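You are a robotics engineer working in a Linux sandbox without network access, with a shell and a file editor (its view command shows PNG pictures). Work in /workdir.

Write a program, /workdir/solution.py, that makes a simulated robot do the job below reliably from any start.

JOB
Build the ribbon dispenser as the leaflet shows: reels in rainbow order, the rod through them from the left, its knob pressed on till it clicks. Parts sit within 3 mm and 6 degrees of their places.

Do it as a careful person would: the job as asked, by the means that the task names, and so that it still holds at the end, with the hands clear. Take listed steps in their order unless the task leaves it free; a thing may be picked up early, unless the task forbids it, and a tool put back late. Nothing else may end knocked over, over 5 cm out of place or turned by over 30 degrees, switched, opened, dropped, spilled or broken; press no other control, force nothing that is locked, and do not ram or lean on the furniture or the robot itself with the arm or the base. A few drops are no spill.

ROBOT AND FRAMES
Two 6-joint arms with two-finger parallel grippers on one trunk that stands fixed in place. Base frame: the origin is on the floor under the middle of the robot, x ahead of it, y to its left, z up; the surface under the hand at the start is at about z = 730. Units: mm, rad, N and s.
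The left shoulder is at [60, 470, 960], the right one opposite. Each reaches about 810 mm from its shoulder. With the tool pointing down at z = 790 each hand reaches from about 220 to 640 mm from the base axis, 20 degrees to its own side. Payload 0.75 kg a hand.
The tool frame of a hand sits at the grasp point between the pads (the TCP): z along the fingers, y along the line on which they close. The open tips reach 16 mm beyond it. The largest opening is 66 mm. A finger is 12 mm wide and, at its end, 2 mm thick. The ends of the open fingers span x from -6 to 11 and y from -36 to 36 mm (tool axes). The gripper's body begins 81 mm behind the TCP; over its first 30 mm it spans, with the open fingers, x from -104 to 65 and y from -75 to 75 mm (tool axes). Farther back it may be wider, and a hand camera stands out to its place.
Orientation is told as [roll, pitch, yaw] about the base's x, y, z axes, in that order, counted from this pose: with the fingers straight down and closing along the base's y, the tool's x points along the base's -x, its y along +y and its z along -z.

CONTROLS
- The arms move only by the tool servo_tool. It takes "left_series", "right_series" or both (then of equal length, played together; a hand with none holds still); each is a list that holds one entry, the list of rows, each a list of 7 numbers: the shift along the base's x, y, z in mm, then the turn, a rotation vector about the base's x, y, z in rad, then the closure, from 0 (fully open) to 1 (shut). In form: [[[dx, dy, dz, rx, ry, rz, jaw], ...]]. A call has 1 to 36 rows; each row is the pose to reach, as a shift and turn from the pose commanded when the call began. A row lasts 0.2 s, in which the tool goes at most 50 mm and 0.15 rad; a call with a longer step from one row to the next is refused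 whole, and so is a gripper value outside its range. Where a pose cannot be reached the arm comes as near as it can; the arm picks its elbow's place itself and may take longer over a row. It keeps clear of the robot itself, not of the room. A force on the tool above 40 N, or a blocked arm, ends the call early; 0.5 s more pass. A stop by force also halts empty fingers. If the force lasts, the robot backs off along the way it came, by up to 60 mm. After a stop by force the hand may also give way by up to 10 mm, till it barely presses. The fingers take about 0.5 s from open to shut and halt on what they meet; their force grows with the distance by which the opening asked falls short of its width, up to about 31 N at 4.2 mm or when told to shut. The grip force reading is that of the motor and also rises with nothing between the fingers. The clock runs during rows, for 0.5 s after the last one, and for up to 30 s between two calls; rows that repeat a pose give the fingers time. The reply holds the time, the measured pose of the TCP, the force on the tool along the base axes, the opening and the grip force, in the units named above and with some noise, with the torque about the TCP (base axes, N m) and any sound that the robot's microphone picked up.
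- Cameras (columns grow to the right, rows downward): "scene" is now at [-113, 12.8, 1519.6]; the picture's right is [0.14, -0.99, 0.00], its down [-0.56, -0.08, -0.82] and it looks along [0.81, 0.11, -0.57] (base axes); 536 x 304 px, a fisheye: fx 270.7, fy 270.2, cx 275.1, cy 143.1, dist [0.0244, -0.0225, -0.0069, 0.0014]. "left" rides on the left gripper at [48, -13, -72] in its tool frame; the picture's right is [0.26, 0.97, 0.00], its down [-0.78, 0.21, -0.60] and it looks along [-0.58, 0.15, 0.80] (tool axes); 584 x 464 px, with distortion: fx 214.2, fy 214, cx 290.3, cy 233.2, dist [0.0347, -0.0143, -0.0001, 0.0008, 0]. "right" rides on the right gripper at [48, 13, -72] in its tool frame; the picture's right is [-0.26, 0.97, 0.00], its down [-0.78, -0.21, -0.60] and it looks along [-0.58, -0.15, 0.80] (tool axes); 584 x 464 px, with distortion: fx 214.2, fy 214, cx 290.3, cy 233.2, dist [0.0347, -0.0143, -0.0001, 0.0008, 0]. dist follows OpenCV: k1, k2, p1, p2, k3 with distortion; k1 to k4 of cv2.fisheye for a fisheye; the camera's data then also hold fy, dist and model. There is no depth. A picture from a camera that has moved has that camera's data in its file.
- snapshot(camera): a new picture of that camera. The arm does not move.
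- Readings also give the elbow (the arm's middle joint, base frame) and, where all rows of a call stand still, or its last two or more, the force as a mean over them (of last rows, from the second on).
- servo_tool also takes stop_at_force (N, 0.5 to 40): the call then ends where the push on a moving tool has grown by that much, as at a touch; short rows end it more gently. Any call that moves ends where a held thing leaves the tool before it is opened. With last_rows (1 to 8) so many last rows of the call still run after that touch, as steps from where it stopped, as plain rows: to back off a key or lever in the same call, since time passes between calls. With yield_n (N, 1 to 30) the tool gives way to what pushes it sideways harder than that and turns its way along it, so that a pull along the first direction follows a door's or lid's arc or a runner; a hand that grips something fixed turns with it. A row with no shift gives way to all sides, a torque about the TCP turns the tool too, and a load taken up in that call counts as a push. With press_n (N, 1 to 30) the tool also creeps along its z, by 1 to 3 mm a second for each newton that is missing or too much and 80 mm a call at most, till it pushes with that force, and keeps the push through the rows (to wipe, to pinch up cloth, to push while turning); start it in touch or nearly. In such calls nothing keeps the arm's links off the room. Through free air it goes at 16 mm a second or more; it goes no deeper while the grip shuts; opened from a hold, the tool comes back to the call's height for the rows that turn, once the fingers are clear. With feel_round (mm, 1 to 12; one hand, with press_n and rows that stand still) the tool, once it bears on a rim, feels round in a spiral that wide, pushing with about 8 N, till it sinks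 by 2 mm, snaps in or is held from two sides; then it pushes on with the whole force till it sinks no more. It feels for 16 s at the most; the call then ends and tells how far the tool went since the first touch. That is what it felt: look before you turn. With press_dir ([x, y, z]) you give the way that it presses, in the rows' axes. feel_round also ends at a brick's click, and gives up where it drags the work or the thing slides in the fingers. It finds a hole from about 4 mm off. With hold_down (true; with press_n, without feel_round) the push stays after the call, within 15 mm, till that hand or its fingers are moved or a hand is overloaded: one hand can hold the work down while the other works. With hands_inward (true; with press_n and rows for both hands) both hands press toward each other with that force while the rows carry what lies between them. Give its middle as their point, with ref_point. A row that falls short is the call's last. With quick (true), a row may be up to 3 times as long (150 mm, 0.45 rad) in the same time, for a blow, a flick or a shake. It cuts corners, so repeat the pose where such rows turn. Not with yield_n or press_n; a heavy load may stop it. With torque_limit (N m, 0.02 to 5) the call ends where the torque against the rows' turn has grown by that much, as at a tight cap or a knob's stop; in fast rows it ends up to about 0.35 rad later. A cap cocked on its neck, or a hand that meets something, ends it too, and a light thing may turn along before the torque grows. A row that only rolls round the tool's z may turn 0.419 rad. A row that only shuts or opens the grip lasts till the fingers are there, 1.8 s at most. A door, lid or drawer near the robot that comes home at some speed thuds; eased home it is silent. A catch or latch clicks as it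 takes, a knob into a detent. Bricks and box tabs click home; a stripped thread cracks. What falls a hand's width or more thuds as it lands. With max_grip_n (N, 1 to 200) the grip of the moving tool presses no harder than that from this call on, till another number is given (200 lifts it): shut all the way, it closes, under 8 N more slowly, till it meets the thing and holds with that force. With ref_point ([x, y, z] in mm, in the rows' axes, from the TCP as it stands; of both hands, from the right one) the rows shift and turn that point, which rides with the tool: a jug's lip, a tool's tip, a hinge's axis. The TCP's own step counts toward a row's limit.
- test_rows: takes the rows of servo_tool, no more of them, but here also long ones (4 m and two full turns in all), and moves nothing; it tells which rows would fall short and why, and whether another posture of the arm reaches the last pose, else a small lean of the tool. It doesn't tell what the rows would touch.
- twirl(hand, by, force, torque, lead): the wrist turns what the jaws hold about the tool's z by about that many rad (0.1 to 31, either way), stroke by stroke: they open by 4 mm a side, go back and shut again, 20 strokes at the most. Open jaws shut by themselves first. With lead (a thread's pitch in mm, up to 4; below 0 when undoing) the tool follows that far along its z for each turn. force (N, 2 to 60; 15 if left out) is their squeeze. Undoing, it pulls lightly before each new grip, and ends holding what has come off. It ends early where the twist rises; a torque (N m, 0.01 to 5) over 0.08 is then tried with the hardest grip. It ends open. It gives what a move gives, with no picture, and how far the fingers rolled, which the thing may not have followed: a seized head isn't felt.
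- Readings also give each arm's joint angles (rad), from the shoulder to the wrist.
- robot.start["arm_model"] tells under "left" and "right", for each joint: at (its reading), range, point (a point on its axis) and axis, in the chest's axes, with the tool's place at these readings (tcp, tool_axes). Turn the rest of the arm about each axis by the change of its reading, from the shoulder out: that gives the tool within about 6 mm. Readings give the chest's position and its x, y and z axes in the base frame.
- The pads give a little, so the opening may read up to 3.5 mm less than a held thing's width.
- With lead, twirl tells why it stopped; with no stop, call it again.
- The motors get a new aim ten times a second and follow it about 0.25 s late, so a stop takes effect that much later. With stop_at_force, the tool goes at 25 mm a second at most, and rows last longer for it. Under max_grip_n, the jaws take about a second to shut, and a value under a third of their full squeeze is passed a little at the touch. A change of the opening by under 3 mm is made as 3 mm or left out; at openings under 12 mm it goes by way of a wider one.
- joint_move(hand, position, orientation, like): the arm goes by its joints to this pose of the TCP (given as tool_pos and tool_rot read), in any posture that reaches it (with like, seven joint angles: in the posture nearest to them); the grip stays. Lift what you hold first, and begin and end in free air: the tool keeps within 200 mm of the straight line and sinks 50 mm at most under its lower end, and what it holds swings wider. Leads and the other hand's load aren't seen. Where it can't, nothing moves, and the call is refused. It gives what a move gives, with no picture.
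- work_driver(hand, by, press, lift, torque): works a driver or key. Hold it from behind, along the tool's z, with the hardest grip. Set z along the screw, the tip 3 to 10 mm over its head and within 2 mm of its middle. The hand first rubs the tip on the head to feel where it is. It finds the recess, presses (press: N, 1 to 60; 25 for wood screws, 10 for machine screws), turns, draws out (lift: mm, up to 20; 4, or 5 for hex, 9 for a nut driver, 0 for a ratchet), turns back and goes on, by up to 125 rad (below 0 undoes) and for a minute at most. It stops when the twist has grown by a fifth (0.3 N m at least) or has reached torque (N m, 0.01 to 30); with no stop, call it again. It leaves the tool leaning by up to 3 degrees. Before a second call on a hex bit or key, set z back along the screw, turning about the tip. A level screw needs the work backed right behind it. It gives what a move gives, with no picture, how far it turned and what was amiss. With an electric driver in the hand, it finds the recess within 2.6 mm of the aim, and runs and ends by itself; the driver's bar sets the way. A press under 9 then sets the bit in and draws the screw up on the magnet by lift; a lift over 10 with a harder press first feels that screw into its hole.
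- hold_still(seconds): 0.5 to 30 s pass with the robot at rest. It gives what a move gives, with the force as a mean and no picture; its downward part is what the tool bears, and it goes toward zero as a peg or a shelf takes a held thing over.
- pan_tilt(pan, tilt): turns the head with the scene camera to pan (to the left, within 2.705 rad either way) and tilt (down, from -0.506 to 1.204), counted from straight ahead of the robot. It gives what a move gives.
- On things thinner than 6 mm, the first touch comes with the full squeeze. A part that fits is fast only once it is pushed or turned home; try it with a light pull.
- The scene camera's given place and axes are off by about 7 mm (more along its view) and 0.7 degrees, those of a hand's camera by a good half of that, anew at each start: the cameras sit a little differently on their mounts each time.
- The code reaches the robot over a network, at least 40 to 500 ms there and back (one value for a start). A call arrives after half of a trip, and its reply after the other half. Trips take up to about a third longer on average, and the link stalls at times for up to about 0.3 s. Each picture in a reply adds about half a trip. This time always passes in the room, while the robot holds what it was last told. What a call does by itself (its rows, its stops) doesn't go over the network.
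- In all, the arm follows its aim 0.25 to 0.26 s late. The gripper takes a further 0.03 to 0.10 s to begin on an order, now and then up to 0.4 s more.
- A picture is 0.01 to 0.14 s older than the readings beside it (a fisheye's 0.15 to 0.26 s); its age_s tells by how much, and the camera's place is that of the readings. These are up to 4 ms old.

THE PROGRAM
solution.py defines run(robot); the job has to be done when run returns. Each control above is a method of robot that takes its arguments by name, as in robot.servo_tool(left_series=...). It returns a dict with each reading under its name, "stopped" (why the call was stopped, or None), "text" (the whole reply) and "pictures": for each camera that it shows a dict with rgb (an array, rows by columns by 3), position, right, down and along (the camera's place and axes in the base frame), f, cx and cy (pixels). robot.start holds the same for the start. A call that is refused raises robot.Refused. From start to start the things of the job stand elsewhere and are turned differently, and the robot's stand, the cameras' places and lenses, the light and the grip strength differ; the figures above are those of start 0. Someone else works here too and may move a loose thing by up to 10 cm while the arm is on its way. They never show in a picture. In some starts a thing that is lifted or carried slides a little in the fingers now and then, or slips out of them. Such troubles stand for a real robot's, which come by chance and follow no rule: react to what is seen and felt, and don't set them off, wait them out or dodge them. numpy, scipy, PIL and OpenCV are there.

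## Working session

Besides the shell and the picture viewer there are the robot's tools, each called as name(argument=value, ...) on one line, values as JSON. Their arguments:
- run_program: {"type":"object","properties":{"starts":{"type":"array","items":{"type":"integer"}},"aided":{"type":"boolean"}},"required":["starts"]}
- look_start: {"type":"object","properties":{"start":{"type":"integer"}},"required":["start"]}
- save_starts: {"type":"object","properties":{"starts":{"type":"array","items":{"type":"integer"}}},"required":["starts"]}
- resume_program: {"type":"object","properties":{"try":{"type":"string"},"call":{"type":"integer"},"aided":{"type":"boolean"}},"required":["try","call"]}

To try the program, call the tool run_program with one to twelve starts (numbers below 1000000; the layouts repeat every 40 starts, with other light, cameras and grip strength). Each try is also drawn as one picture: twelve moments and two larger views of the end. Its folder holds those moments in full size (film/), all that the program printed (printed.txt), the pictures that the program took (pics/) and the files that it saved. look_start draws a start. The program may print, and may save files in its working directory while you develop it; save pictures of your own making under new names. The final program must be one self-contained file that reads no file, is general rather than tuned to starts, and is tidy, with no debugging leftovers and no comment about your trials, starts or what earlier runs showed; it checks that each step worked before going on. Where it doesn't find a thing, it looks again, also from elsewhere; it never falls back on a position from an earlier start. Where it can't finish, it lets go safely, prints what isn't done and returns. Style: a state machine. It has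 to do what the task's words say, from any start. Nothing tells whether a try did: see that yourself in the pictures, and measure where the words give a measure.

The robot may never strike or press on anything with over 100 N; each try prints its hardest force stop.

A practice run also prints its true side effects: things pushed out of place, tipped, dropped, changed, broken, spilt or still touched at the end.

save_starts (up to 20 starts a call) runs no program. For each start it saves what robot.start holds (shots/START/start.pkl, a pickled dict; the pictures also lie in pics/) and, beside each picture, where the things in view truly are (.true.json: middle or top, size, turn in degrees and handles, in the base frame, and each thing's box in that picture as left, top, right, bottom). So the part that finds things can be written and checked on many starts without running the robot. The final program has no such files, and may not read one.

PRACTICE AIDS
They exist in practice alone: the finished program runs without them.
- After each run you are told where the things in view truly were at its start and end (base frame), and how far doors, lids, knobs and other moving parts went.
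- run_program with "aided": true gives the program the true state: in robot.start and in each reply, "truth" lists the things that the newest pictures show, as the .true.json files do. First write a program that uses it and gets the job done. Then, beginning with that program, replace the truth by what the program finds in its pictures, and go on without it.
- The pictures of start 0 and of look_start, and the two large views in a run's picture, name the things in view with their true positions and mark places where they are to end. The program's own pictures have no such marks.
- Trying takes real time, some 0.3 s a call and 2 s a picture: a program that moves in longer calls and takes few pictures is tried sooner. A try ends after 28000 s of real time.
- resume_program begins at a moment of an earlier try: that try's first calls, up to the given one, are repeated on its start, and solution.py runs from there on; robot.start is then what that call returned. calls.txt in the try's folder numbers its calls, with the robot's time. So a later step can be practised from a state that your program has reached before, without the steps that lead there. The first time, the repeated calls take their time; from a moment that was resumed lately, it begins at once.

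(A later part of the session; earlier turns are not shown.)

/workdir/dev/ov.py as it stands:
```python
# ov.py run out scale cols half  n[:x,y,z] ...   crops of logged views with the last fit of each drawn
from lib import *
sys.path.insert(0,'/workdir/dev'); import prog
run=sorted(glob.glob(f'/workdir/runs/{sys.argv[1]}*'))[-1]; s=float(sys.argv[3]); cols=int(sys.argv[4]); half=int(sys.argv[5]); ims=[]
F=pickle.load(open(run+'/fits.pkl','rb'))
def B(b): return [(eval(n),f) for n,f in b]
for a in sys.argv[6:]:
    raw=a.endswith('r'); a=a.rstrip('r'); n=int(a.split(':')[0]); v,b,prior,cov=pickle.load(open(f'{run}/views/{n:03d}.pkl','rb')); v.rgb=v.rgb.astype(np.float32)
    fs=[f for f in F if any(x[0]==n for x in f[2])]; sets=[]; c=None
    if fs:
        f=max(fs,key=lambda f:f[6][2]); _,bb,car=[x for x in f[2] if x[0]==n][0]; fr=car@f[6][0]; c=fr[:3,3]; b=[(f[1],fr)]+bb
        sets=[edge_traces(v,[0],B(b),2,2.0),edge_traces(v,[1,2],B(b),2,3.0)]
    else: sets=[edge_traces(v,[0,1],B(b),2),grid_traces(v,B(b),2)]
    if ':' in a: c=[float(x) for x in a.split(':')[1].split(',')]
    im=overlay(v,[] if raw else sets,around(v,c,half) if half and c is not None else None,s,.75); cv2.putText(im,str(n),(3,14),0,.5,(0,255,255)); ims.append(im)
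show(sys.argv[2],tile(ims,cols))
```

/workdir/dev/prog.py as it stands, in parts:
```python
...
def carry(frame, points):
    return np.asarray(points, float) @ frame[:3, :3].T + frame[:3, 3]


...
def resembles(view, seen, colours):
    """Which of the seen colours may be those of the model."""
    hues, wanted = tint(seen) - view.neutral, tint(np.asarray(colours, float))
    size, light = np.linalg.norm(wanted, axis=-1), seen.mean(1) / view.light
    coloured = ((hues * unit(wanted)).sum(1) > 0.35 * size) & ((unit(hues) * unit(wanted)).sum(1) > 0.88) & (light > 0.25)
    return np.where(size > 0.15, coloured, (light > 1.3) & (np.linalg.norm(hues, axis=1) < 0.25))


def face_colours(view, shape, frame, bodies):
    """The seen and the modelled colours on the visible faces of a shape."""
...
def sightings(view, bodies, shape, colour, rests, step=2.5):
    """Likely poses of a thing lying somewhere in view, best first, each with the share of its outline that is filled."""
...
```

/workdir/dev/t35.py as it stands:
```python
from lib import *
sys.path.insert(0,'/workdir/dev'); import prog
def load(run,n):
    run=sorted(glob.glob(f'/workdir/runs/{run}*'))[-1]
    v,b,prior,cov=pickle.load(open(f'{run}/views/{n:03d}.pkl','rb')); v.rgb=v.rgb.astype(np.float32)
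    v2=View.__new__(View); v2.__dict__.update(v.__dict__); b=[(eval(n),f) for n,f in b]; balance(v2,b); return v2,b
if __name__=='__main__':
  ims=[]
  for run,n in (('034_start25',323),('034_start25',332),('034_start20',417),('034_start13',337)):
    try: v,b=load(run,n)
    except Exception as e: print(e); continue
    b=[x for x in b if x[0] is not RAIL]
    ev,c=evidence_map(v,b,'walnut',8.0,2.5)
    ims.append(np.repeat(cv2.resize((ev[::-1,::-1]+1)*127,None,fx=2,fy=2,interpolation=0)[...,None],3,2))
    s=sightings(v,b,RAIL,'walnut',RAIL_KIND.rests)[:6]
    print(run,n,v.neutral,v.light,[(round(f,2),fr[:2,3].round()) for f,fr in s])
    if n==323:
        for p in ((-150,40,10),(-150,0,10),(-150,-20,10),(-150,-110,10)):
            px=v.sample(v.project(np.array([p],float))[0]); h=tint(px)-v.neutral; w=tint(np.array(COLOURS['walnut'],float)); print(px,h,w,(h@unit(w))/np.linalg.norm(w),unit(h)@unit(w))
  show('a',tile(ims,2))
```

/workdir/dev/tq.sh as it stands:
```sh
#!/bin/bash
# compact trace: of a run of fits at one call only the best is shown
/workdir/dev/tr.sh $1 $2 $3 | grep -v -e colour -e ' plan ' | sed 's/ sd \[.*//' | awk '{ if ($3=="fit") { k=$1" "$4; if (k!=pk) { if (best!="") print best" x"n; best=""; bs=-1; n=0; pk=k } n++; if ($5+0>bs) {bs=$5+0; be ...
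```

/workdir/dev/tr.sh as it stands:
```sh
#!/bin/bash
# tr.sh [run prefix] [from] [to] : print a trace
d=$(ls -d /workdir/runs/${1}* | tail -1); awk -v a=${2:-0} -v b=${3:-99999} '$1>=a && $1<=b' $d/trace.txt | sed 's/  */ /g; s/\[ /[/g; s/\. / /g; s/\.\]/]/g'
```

```bash
cd /workdir/dev; ./tq.sh 034_start34 205 292 | grep -v "move l [0-9] \|move l 1[0-9] " | cut -c1-120
```

```text
571 cam 1.13 0/1 [-0.2 -0.7 -0.3 0 -0 -0.1] s1 0.1s
571 fit BASE 672 0.71 [-0.3 0 0 -0.3 0.5 0.1] x1
571 fit CHEEK 141 0.61 [-0.7 -1.3 0.1 0 -0.2 0.4] x1
571 inspect cheek True [-0.2 0.2 -0.3]
571 fit CHEEK 151 0.66 [-0.2 -0.6 -0.3 1.1 -0.2 -0.1] x1
571 inspect cheek True [-0.1 0.1 0 ]
571 fit REELS["red"] 137 0.61 [-0.5 0.1 -0.3 0.8 0 0.8] x1
571 inspect red reel True [0 1 -0.2]
571 fit REELS["orange"] 142 0.53 [-0.3 -0.7 -0.9 0.1 -0 0.2] x1
571 inspect orange reel True [-0.2 -0.3 0.2]
571 fit REELS["yellow"] 76 0.47 [-0.6 0 -0.7 0.3 -0 0.7] x1
571 inspect yellow reel True [-0.2 0.1 0.4]
571 fit REELS["green"] 98 0.58 [-0.3 -0.2 -1.3 -0.2 0 -0.3] x1
571 inspect green reel True [-0.2 0.4 -0 ]
571 fit REELS["blue"] 119 0.56 [-0.1 -0.1 -0.4 -1.6 0 -0.8] x1
571 inspect blue reel True [0 -0.9 0 ]
571 fit REELS["purple"] 129 0.56 [0.6 -0.3 -0.7 -1.6 0 -1.4] x1
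571 inspect purple reel True [0.1 -0.9 -0.5]
571 STATE choose purple reel
571 STATE prepare rod
571 STATE take rod
585 move l 49 at [-87.3 372.2 72.2] err [1.4 -0.2 0.3 0.2 -0.2 0.2] F [3 0 -2]
585 cam 1.01 0/1 [0 -0.9 0.1 0 0.1 -0 ] s1 0.1s
585 fit ROD 95 0.78 [-0 0.2 -0 0.2 -0 0.1] x1
588 cam 0.87 0/11 [0.1 -0.5 0.3 0.1 0.2 -0 ] s1 1.7s
588 fit ROD 72 0.70 [-0 0.1 0 -0.1 -0 0 ] x1
592 jaw l 0 20.6
592 cam 0.84 0/11 [0.8 -0.3 0.2 0.1 0.2 -0.2] s1 1.6s
592 fit ROD 54 0.62 [1.2 -0.1 0.2 -0.1 0 -0.1] x1
597 STATE review_grip rod
597 cam 0.96 0/1 [0.7 -0.2 -0.1 0 0.1 -0.1] s1 0.1s
597 fit ROD 78 0.71 [0.3 -0.1 -0.5 -0 0.2 -0.1] x5
597 STATE thread_rod rod
602 cam 0.89 0/11 [0.3 -0.1 0.1 -0 0 0 ] s0 2.0s
602 fit BASE 30 0.65 [-0 0 -0.1 -0 0.1 -0 ] x1
602 fit ROD 79 0.76 [-2.3 -0 -6.8 -0 -0.1 -0.1] x5
602 STATE push_rod rod
606 aim short -0.6 beside 0.7 trim [-0.4 0 -0.1 0 0 0 ]
608 aim short 0.1 beside 0.9 trim [0.1 0 -0.2 -0 0 0 ]
610 aim short 0.1 beside 1.0 trim [-0.1 0 -0.1 -0.2 0 0 ]
612 aim short 0.3 beside 1.5 trim [-0.5 0 -0.2 -0.1 0 -0.1]
614 aim short -0.3 beside 1.0 trim [-0.1 0 -0.1 -0.1 0 -0.1]
616 aim short -0.6 beside 1.2 trim [-0.1 0 0.2 -0.2 0 -0.1]
619 aim short -0.9 beside 1.0 trim [-0.8 0 0.4 -0.2 0 -0.1]
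621 aim short 0.3 beside 1.5 trim [-0.6 0 1 -0.1 0 0.1]
623 aim short -0.4 beside 1.4 trim [0.2 0 0.7 -0.1 0 0.1]
625 aim short 0.2 beside 2.2 trim [-0.4 0 -0.1 -0 0 0 ]
627 aim short 0.1 beside 0.7 trim [0.4 0 0 -0.1 0 -0.2]
629 aim short 7.4 beside 2.3 trim [0.4 0 0 -0.1 0 -0.2]
631 aim short -0.2 beside 0.6 trim [-0.1 0 0.4 -0 0 -0.1]
631 cam 1.18 0/1 [0.3 0.1 -0.4 -0.1 0.1 -0.1] s0 0.1s
633 aim short -0.7 beside 1.1 trim [0.3 0 -0.2 -0.1 0 -0.1]
635 aim short -0.1 beside 1.0 trim [0.3 0 -0.5 0.1 0 -0.1]
637 aim short -0.1 beside 1.3 trim [0.3 0 -0.1 -0.1 0 -0.1]
639 aim short -0.4 beside 0.1 trim [0.2 0 0.2 0 0 -0.1]
641 aim short 6.4 beside 1.5 trim [0.2 0 0.2 0 0 -0.1]
643 aim short -0.3 beside 0.9 trim [0.2 0 0.3 0 0 0.1]
643 cam 1.20 0/1 [0.4 0.3 -0.1 -0.1 0.1 -0 ] s0 0.1s
645 aim short 0.6 beside 1.7 trim [-0.1 0 0.6 -0.1 0 0 ]
647 aim short 0.7 beside 0.7 trim [-0.2 0 1.1 -0.1 0 -0.1]
649 aim short 6.7 beside 1.5 trim [-0.2 0 1.1 -0.1 0 -0.1]
651 aim short -0.2 beside 2.6 trim [0.6 0 0.8 0 0 0.1]
651 cam 1.18 0/1 [0.4 0.3 -0.3 -0.1 0.1 -0 ] s0 0.1s
654 aim short 0.3 beside 1.0 trim [0.5 0 0 -0 0 0.1]
656 aim short -0.0 beside 0.5 trim [0.3 0 0.1 0.1 0 0.1]
658 aim short 5.8 beside 2.5 trim [0.3 0 0.1 0.1 0 0.1]
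660 aim short 0.2 beside 2.5 trim [0.8 0 0.9 -0.1 0 0.2]
660 cam 1.19 0/1 [0.2 0.3 -0.4 -0.1 0.1 -0.1] s0 0.2s
662 aim short 0.3 beside 3.4 trim [-0.4 0 0.3 -0 0 0 ]
664 aim short -0.3 beside 0.4 trim [-0.4 0 0.3 0 0 0.1]
666 aim short 0.7 beside 0.5 trim [-0.1 0 0.2 0.1 0 -0 ]
668 aim short 0.5 beside 1.0 trim [0.1 0 0.1 0.1 0 0.1]
670 aim short -1.0 beside 1.2 trim [0.7 0 0.6 0.1 0 0 ]
670 STATE release rod
673 jaw l 38 38.6
676 STATE check rod
676 cam 1.16 0/1 [0.1 0.4 0.2 0 0 -0 ] s0 0.1s
676 fit ROD 18 0.54 [-0.6 0.4 -0.4 0 0 0.4] x1
676 inspect rod True [-0.6 0.4 -0.4]
676 STATE choose rod
676 STATE prepare knob
676 STATE take knob
687 move l 41 at [-118.2 361.3 254.3] err [0.5 0.2 0 -0.1 0.2 0 ] F [4 -1 1]
695 move r 35 at [-130 -272.8 64 ] err [0 0.6 -0.3 0.1 -0 0.5] F [0 0 2]
695 cam 1.07 0/1 [-0.1 0 0.4 -0 0 0 ] s0 0.1s
695 fit KNOB 9 0.25 [0.3 1.2 -0 0 0 0.3] x1
695 PRINT the knob is not where it was
695 STATE recover knob
698 STATE find knob
704 move r 23 at [-186.1 -217.7 110.7] err [-0.2 -0.7 -1.6 -0 0.2 -0.1] F [-3 -3 0]
704 cam 1.02 0/1 [-0.1 0 -0.4 0 -0 -0 ] s0 0.1s
704 fit KNOB 6 0.16 [-1.5 0.7 -0.6 -0.2 0 0.1] x3
709 move r 14 at [-168.1 -283 113.6] err [1.2 -0.9 1.3 0.1 -0.2 -0.3] F [1 3 -2]
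709 cam 1.04 0/1 [-0.2 0.1 0 -0 0 0 ] s0 0.1s
709 fit KNOB 12 0.31 [-2 -1.3 -1.5 -0.5 -0 -0 ] x3
718 move r 24 at [-131.7 -178.2 110.7] err [-0.6 -0.2 -1.5 -0.1 0.1 0.2] F [-1 -1 0]
718 cam 1.19 0/1 [-0.2 0.4 -0 -0.1 -0 -0 ] s0 0.1s
718 fit KNOB 11 0.23 [1.1 -0.1 0.5 0.2 0 -0.5] x3
724 move r 13 at [-177.3 -169.5 106 ] err [-0.5 -0 -0.1 -0.1 0.2 -0.2] F [-1 -2 0]
724 cam 1.06 0/1 [-0.3 0.2 -0.2 0 -0.1 -0 ] s0 0.1s
724 fit KNOB 10 0.25 [0.1 0.7 -0.6 -0.3 -0 1.5] x3
729 move r 16 at [-176.1 -309.2 107.3] err [0.7 0.3 1.2 -0 0 0.1] F [2 3 -1]
729 cam 1.05 0/1 [-0.1 -0.1 -0.1 0 0 0 ] s0 0.2s
729 fit KNOB 0 0.00 [0 0 0 0 0 0] x3
736 move r 21 at [-118.7 -464.4 253.8] err [0.6 -0.9 1.1 0.1 -0.3 0.2] F [1 0 -1]
747 move l 45 at [-178 -71.3 106.4] err [-0.1 -1.3 0.2 -0.3 -0.2 0.2] F [-2 6 0]
747 cam 0.99 0/1 [0.7 0.1 -0.1 0 0.1 -0.1] s1 0.1s
747 fit KNOB 13 0.22 [0 -0 -0.9 -0.9 0 1.6] x3
759 move l 49 at [-118.9 361.3 254.7] err [-0.2 0.2 0.6 -0.1 0.1 -0.4] F [4 -1 2]
768 move r 35 at [-7.3 -169.1 105.2] err [-0.4 0.4 -0.9 -0.1 -0.1 -0 ] F [-4 -3 0]
768 cam 1.11 0/1 [-0.6 0.3 -0.1 -0.1 -0.2 0 ] s1 0.1s
768 fit KNOB 7 0.16 [2.6 -0.5 0.3 1.4 -0 0.6] x3
773 move r 16 at [-7.4 -309 106.5] err [-0.5 0.5 0.3 -0.1 -0 0 ] F [5 3 -2]
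773 cam 1.10 0/1 [-0.5 -0.1 -0 -0 -0.1 -0 ] s0 0.1s
773 fit KNOB 0 0.00 [0 0 0 0 0 0] x3
780 move r 25 at [-118.9 -463.6 252.7] err [0.5 -0.1 0 -0 0 -0 ] F [5 0 0]
792 move l 53 at [-50.8 -69.8 59.4] err [-0.4 0.3 -1.4 0.1 -0.1 -0.1] F [0 -2 1]
792 cam 1.03 0/1 [0 -0.4 -0.2 -0 0 -0 ] s0 0.1s
792 fit KNOB 7 0.20 [0.4 2.5 -0.8 -0.3 0 0.5] x3
799 move l 24 at [-178 69.9 106.5] err [-0.1 -0.1 0.3 0.1 -0.3 -0.2] F [3 -3 -2]
799 cam 1.01 0/1 [0.2 -0 0.1 0.1 0.1 -0 ] s0 0.1s
799 fit KNOB 0 0.00 [0 0 0 0 0 0] x3
806 move l 22 at [-7.3 70.7 107 ] err [0.5 0.7 0.8 -0.1 0.1 0.1] F [0 0 2]
806 cam 1.05 0/1 [-0.7 -0.4 0.1 -0 -0.1 -0.1] s1 0.1s
806 fit KNOB 0 0.00 [0 0 0 0 0 0] x3
812 move l 24 at [-178.6 209.5 106.7] err [-0.7 -0.4 0.5 -0.2 0.2 0 ] F [3 -2 -1]
812 cam 1.00 0/1 [0.2 -0.2 0.1 0 0.1 0.1] s0 0.1s
812 fit KNOB 0 0.00 [0 0 0 0 0 0] x3
```

```bash
cd /workdir/dev; export OMP_NUM_THREADS=1 OPENBLAS_NUM_THREADS=1; python3 ov.py 034_start20 a 2 3 140 406:0,0,70 408:0,0,70 410:0,0,70 415:0,0,70 420:0,0,70 423:0,0,70; cat tr.sh; grep -E "STATE|KNOB|jaw|ROD" ../runs/034_start34/trace.txt | awk '$1>=259 && $1<=380' | grep -v " 0 0.00" | cut -c1-110 | awk '{k=$1$3$4; if (k!=p) print; p=k}'
```

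```text
#!/bin/bash
# tr.sh [run prefix] [from] [to] : print a trace
d=$(ls -d /workdir/runs/${1}* | tail -1); awk -v a=${2:-0} -v b=${3:-99999} '$1>=a && $1<=b' $d/trace.txt | sed 's/  */ /g; s/\[ /[/g; s/\. / /g; s/\.\]/]/g'
261  695     fit KNOB 9 0.25 [ 0.3  1.2 -0.   0.   0.   0.3] sd [0.4 0.5 0.5 1.5 0.  2.4]
261  695 STATE recover knob
262  698 STATE find knob
264  704     fit KNOB 6 0.16 [-1.5  0.7 -0.6 -0.2  0.   0.1] sd [1.8 0.9 3.1 4.7 0.  4.7]
266  709     fit KNOB 12 0.31 [-2.  -1.3 -1.5 -0.5 -0.  -0. ] sd [1.5 1.4 3.2 4.3 0.  3.6]
268  718     fit KNOB 11 0.23 [ 1.1 -0.1  0.5  0.2  0.  -0.5] sd [0.7 2.  3.1 4.6 0.  3.7]
270  724     fit KNOB 10 0.25 [ 0.1  0.7 -0.6 -0.3 -0.   1.5] sd [1.6 1.6 3.1 4.7 0.  3.4]
276  747     fit KNOB 13 0.22 [ 0.  -0.  -0.9 -0.9  0.   1.6] sd [1.3 2.  2.5 3.9 0.  2.8]
280  768     fit KNOB 7 0.16 [ 2.6 -0.5  0.3  1.4 -0.   0.6] sd [1.2 1.1 2.9 3.8 0.  3.7]
286  792     fit KNOB 7 0.20 [ 0.4  2.5 -0.8 -0.3  0.   0.5] sd [3.4 1.  1.5 3.6 0.  4.5]
301  843     fit KNOB 18 0.41 [-0.2  1.4  0.   0.2 -0.2  7.9] sd [0.6 0.5 1.  1.5 1.1 3.6]
301  843 STATE prepare knob
301  843 STATE take knob
303  850     fit KNOB 26 0.56 [ 0.4 -0.2 -0.  -0.1 -0.3  0.2] sd [0.2 0.4 0.5 0.2 1.3 2. ]
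305  853     fit KNOB 18 0.41 [-0.1 -0.  -0.  -0.  -0.2 -1.2] sd [0.2 0.3 0.3 0.2 1.4 1.8]
306  855   jaw r 0 18.3
307  855     fit KNOB 11 0.39 [-0.5 -0.3  0.  -0.  -0.   0.2] sd [0.2 0.5 0.5 0.3 1.8 1.6]
308  858 STATE review_grip knob
309  858     fit KNOB 11 0.40 [ 0.   0.  -0.1  0.2 -0.3 -0.3] sd [0.5 0.4 0.6 0.9 2.3 1.5]
309  858 STATE offer_knob knob
311  864     fit KNOB 16 0.46 [-0.  -0.   0.2  0.2 -0.2 -0.3] sd [0.7 0.4 1.1 0.9 2.1 1.6]
311  864     fit ROD 8 0.60 [ 0.4 -0.6 -0.   0.   0.   0.2] sd [0.6 0.4 0.4 0.2 0.  0.2]
311  864 STATE back_rod knob
313  874     fit ROD 20 0.54 [-0.3  0.4  0.1  0.   0.   0. ] sd [0.1 0.3 0.4 0.2 0.  0.3]
318  882 STATE set_knob knob
320  884     fit KNOB 19 0.57 [ 0.2 -0.1 -0.1  0.5  0.9 -0.8] sd [0.6 0.4 1.  0.9 2.  1.6]
327  897     fit KNOB 18 0.56 [-0.1 -0.1  0.2  0.4 -0.  -0.7] sd [0.6 0.4 1.  1.  1.9 1.6]
331  903     fit KNOB 20 0.57 [-0.  -0.1  0.1  0.2 -0.  -0.4] sd [0.6 0.4 1.  1.  1.9 1.6]
335  909     fit KNOB 19 0.56 [-0.  -0.   0.   0.2  0.  -0.4] sd [0.6 0.4 1.  1.  1.9 1.6]
341  919     fit KNOB 19 0.56 [-0.1 -0.1  0.1  0.2 -0.1 -0.3] sd [0.7 0.4 1.  1.  2.  1.6]
345  925     fit KNOB 19 0.56 [ 0.   0.  -0.1  0.   0.  -0.1] sd [0.6 0.4 1.  1.  2.  1.6]
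349  932     fit KNOB 18 0.58 [ 0.  -0.1 -0.   0.2  0.1 -0.3] sd [0.7 0.4 1.1 1.1 2.  1.7]
354  940     fit KNOB 18 0.58 [ 0. -0. -0.  0.  0. -0.] sd [0.7 0.4 1.1 1.2 2.  1.7]
358  946     fit KNOB 18 0.57 [ 0.  -0.  -0.   0.1 -0.  -0.1] sd [0.7 0.4 1.1 1.5 2.  1.9]
362  952     fit KNOB 18 0.57 [ 0.   0.  -0.1 -0.   0.1  0.2] sd [0.7 0.4 1.1 1.9 2.  2.2]
366  958     fit KNOB 18 0.58 [-0.   0.   0.   0.1 -0.   0.1] sd [0.7 0.4 1.1 2.4 2.  2.6]
366  958 STATE recover knob
368  964 STATE withdraw knob
369  965 STATE review_grip knob
370  965     fit KNOB 19 0.60 [ 0.1 -0.  -0.2  0.1  0.4  0.1] sd [0.6 0.4 1.  3.3 2.  3.3]
370  965 STATE offer_knob knob
374  978     fit KNOB 17 0.52 [-0.  -0.   0.1  0.3  0.   0.1] sd [0.7 0.5 1.1 4.5 2.  4.3]
374  978     fit ROD 10 0.58 [ 0.1 -0.3 -0.   0.   0.   0.1] sd [0.6 0.4 0.4 0.2 0.  0.2]
374  978 STATE back_rod knob
376  986     fit ROD 8 0.20 [-0.1 -0.1  0.  -0.  -0.  -0. ] sd [0.3 0.4 0.4 0.2 0.  0.3]
376  986 STATE recover knob
377  989 STATE withdraw knob
378  990 STATE review_grip knob
379  990     fit KNOB 16 0.52 [ 0.1 -0.1 -0.1  0.5  0.3  0.3] sd [0.7 0.5 1.1 6.2 2.1 5.8]
379  990 STATE offer_knob knob
```

View /workdir/v/a.png

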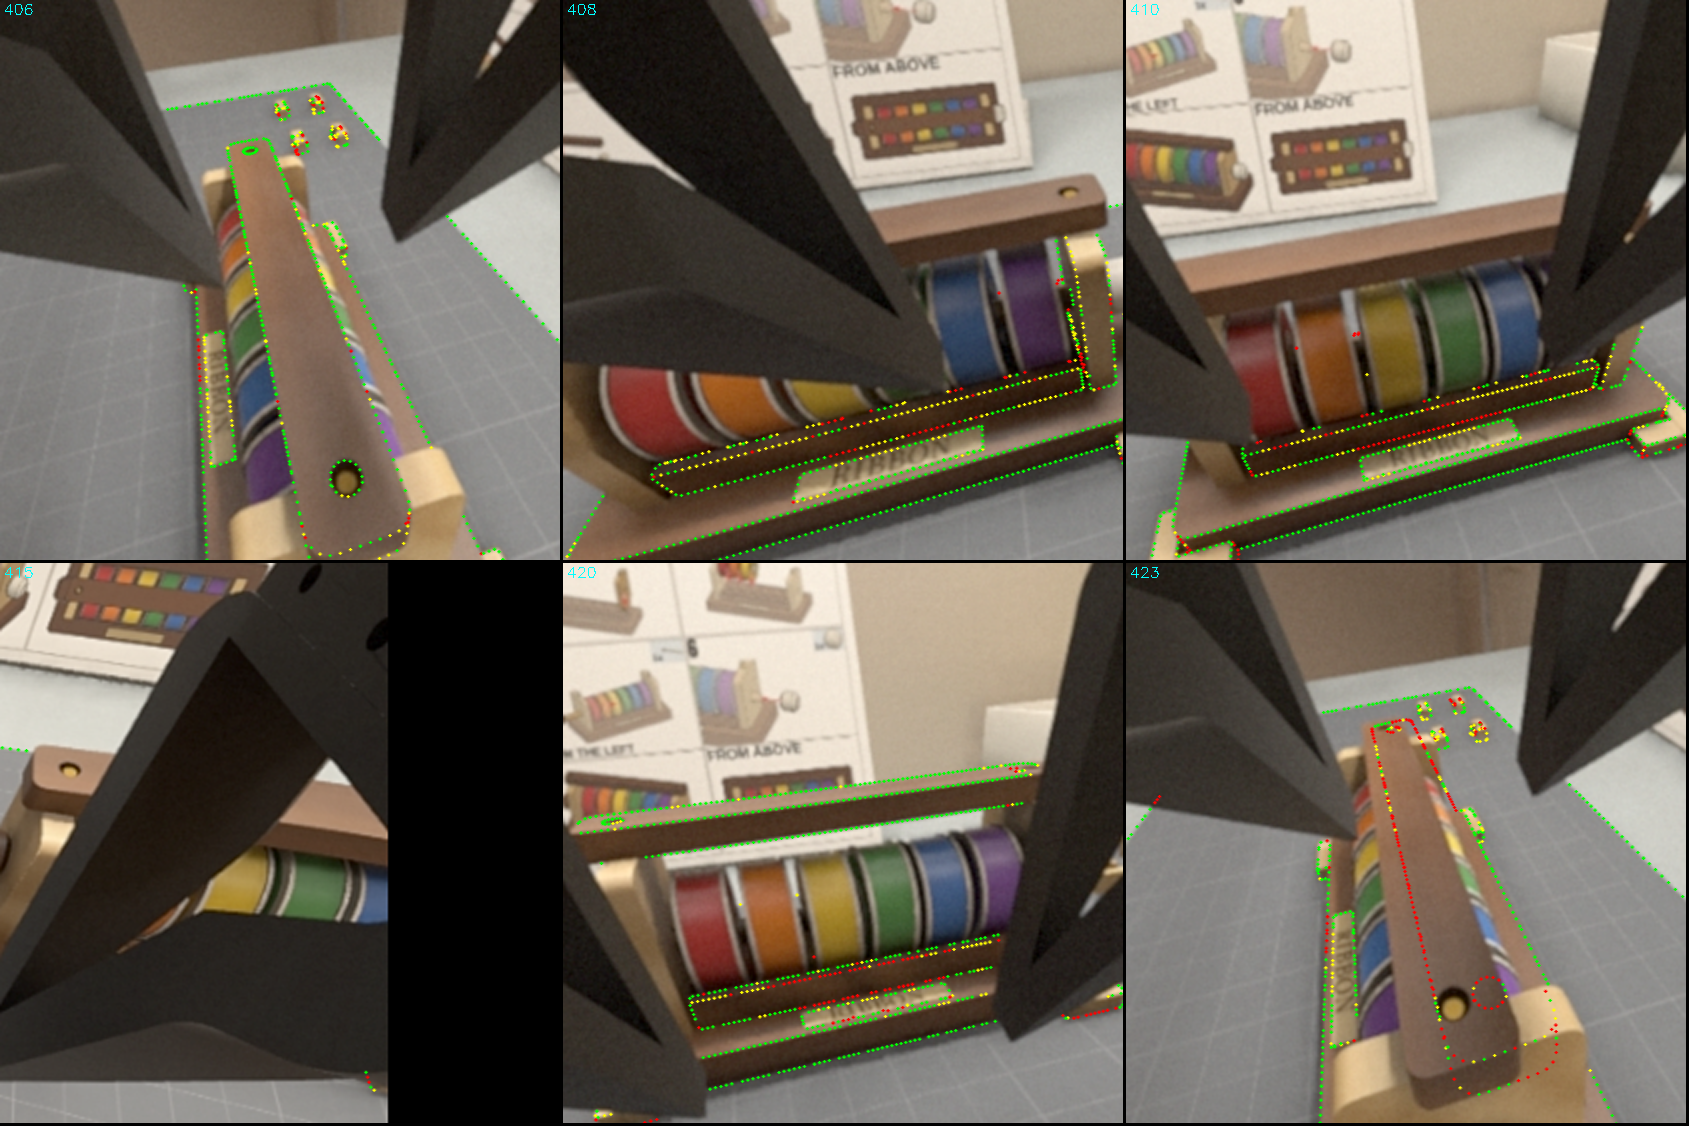

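```bash
cd /workdir/dev; export OMP_NUM_THREADS=1 OPENBLAS_NUM_THREADS=1; python3 ov.py 034_start34 a 4 4 50 261:-130,-240,11 261:-130,-240,11r 266:-130,-240,11 266:-130,-240,11r 301:-130,-240,11 303:-130,-240,11 305:-130,-240,11 307 309 320 327 376:0,90,43
```

```text
(no output)
```

View /workdir/v/a.png

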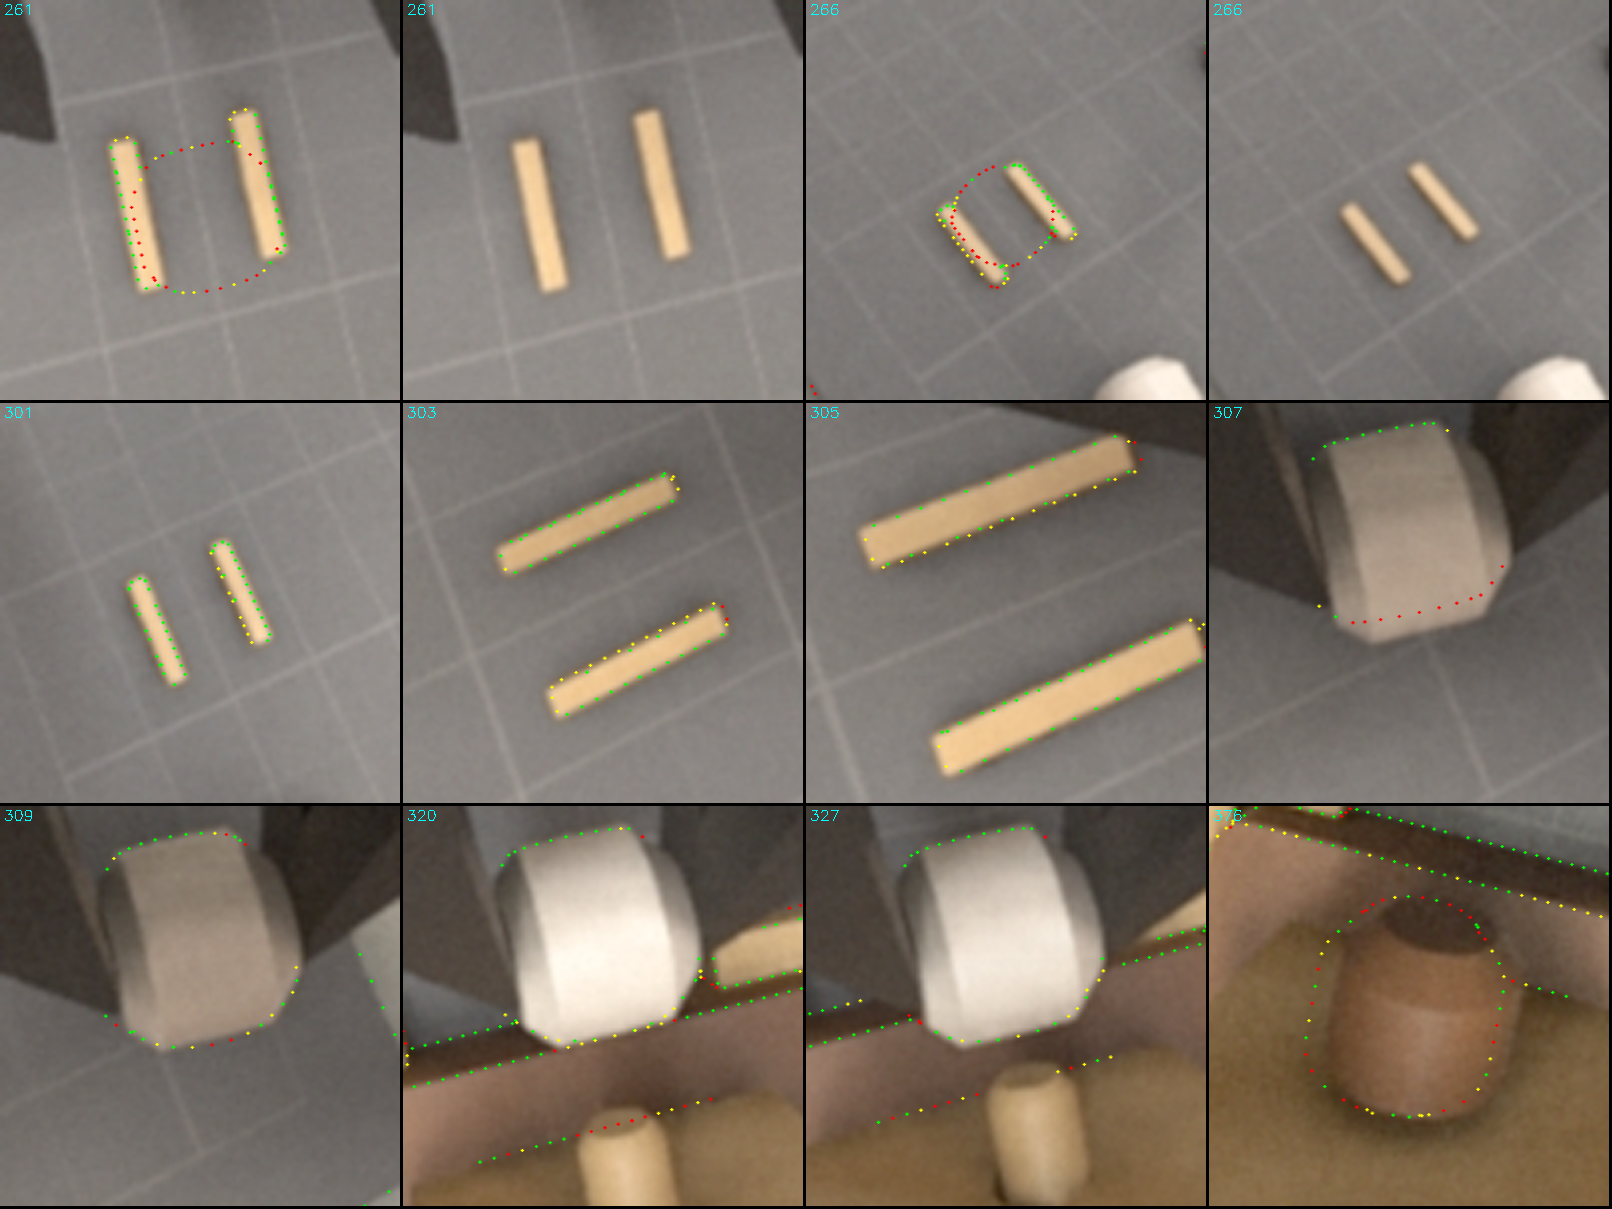

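```bash
cd /workdir/dev; export OMP_NUM_THREADS=1 OPENBLAS_NUM_THREADS=1; python3 ov.py 034_start34 a 1 3 0 264r 266r 268r 272r 301 303; cat > t36.py <<'E'
from t35 import *
for n in (264,266,268,270,272,301):
    v,b=load('034_start34',n); b=[x for x in b if x[0] is not KNOB]
    s=sightings(v,b,KNOB,'white',KNOB_KIND.rests)[:6]
    print(n,v.light,[(round(float(f),2),carry(fr,(0,-9.5,0)).round()) for f,fr in s[:3]])
E
python3 t36.py; grep -h "jaw . 0 " ../runs/03[0-9]*/trace.txt | awk '{print $6}' | sort -n | uniq -c | awk '{printf "%s:%s ",$2,$1}'
```

```text
264 119.0 [(0.23, array([-133., -303.,   11.])), (0.22, array([-131., -306.,   11.])), (0.21, array([-134., -303.,   11.]))]
266 103.60563 [(0.39, array([-133., -298.,   11.])), (0.37, array([-135., -298.,   11.])), (0.37, array([-134., -300.,   11.]))]
268 107.274414 [(0.23, array([-135., -305.,   11.])), (0.22, array([-135., -307.,   11.])), (0.22, array([-135., -305.,   11.]))]
270 107.875 []
272 106.84001 [(0.16, array([-134., -300.,   11.])), (0.16, array([-134., -300.,   11.])), (0.16, array([-134., -297.,   11.]))]
301 113.61914 [(0.59, array([-134., -300.,   11.])), (0.55, array([-134., -299.,   11.])), (0.52, array([-135., -299.,   11.]))]
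8.5:1 9.0:6 9.1:5 9.2:10 9.3:11 9.4:1 18.3:1 20.5:7 20.6:4 20.7:5 20.8:6 20.9:2 21.0:4 48.4:2 48.6:4 48.7:4 48.8:4 48.9:7 49.0:16 49.1:9 49.2:13 49.3:7 52.8:1 
```

View /workdir/v/a.png

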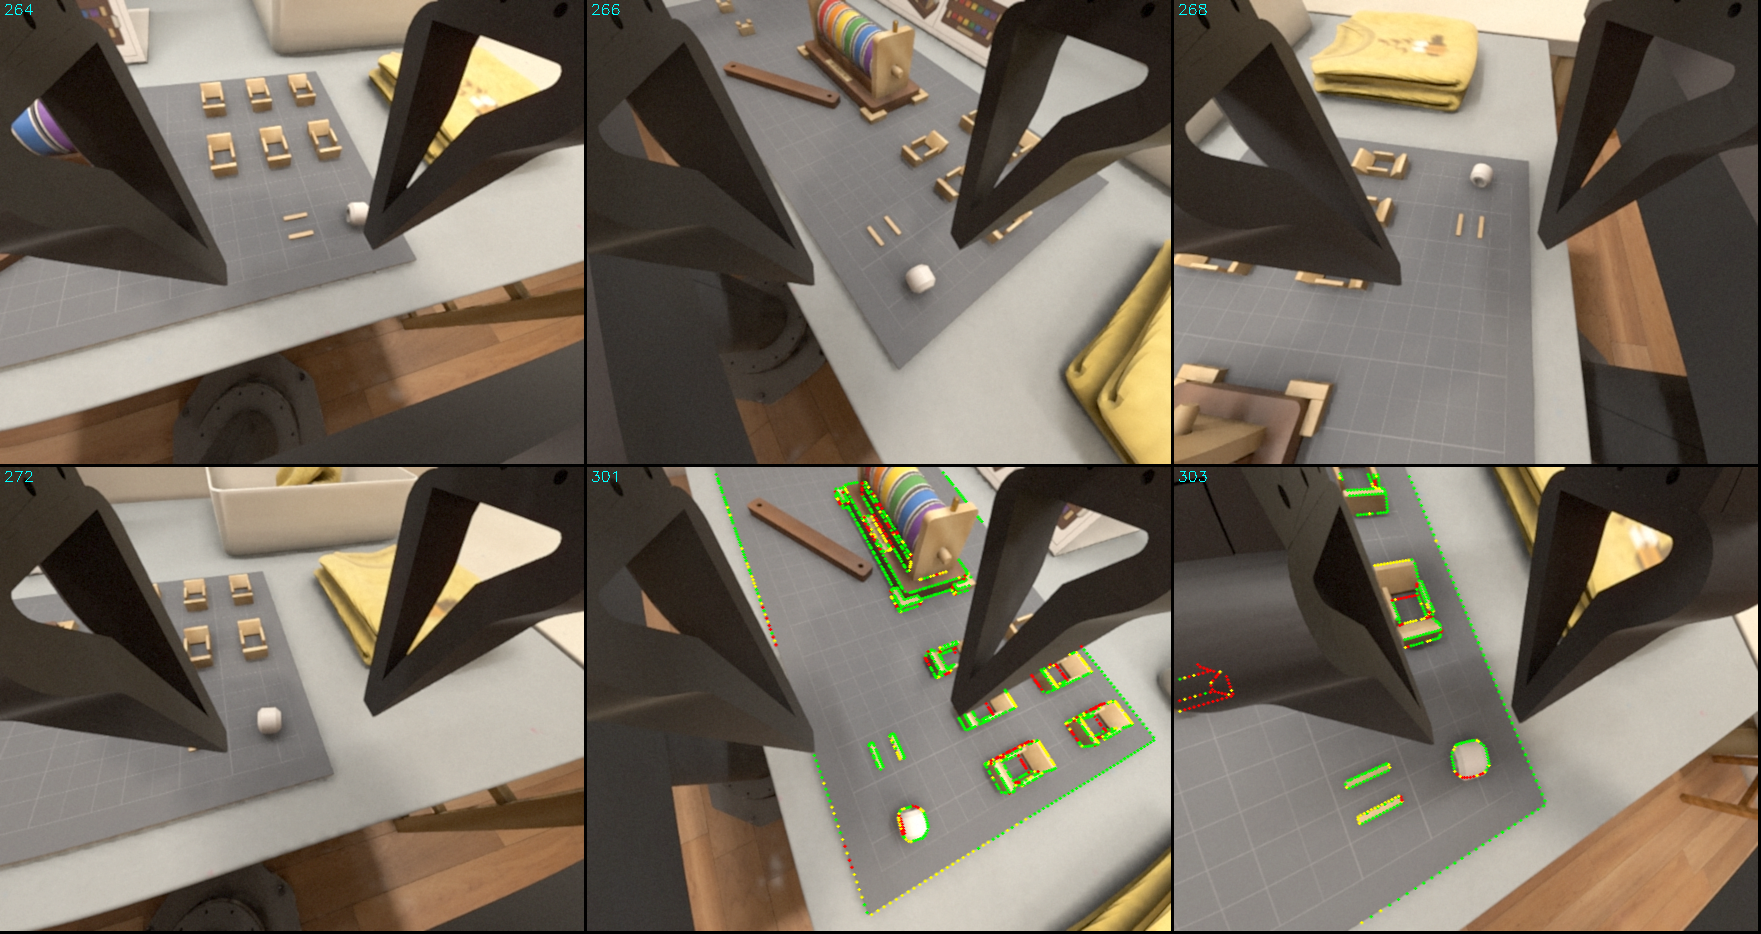

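```bash
cd /workdir/dev; export OMP_NUM_THREADS=1 OPENBLAS_NUM_THREADS=1; cat > t37.py <<'E'
from t35 import *
for run,shape,last in (('034_start25',RAIL,320),('034_start13',RAIL,334),('034_start34',KNOB,261)):
    ns=sorted(int(os.path.basename(f)[:3]) for f in glob.glob(f'/workdir/runs/{run}/views/*.pkl')); out=[]
    for n in ns:
        if n>last or n<25: continue
        v,b=load(run,n); own=[x for x in b if x[0] is shape]
        if not own: continue
        rest=[x for x in b if x[0] is not shape]
        seen,col=face_colours(v,shape,own[0][1],rest)
        if len(seen)>60: out.append('%d:%.1f'%(n,resembles(v,seen,col).mean()))
    print(run,*out)
E
python3 t37.py
```

```text
034_start25 32:1.0 38:1.0 40:1.0 42:1.0 47:1.0 51:1.0 55:0.9 57:0.9 59:1.0 106:1.0 109:1.0 113:1.0 116:1.0 119:1.0 126:1.0 131:1.0 134:0.9 136:1.0 141:1.0 145:0.9 155:0.9 164:0.9 174:1.0 179:0.9 183:0.9 185:1.0 189:1.0 195:1.0 199:0.8 203:0.9 214:0.7 223:0.9 235:0.9 238:0.8 265:0.9 278:1.0 281:1.0 285:1.0 289:1.0 298:1.0 306:1.0 320:0.5
034_start13 55:0.5 59:0.6 61:0.6 63:0.5 100:0.5 102:0.6 104:0.6 106:0.6 108:0.5 119:0.4 138:0.2 141:0.5 144:0.6 146:0.6 148:0.5 162:0.2 168:0.2 196:0.4 202:0.5 205:0.5 211:0.4 216:0.3 232:0.3 236:0.3 240:0.3 242:0.3 244:0.3 246:0.5 251:0.6 253:0.5 255:0.5 257:0.6 294:0.4 297:0.7 301:0.5 306:0.4 318:0.4 326:0.4 328:0.3 330:0.3 332:0.5 334:0.2
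034_start34 140:0.2 148:0.9 157:0.9 160:0.9 163:1.0 165:1.0 167:0.9 209:1.0 211:1.0 261:0.0
```

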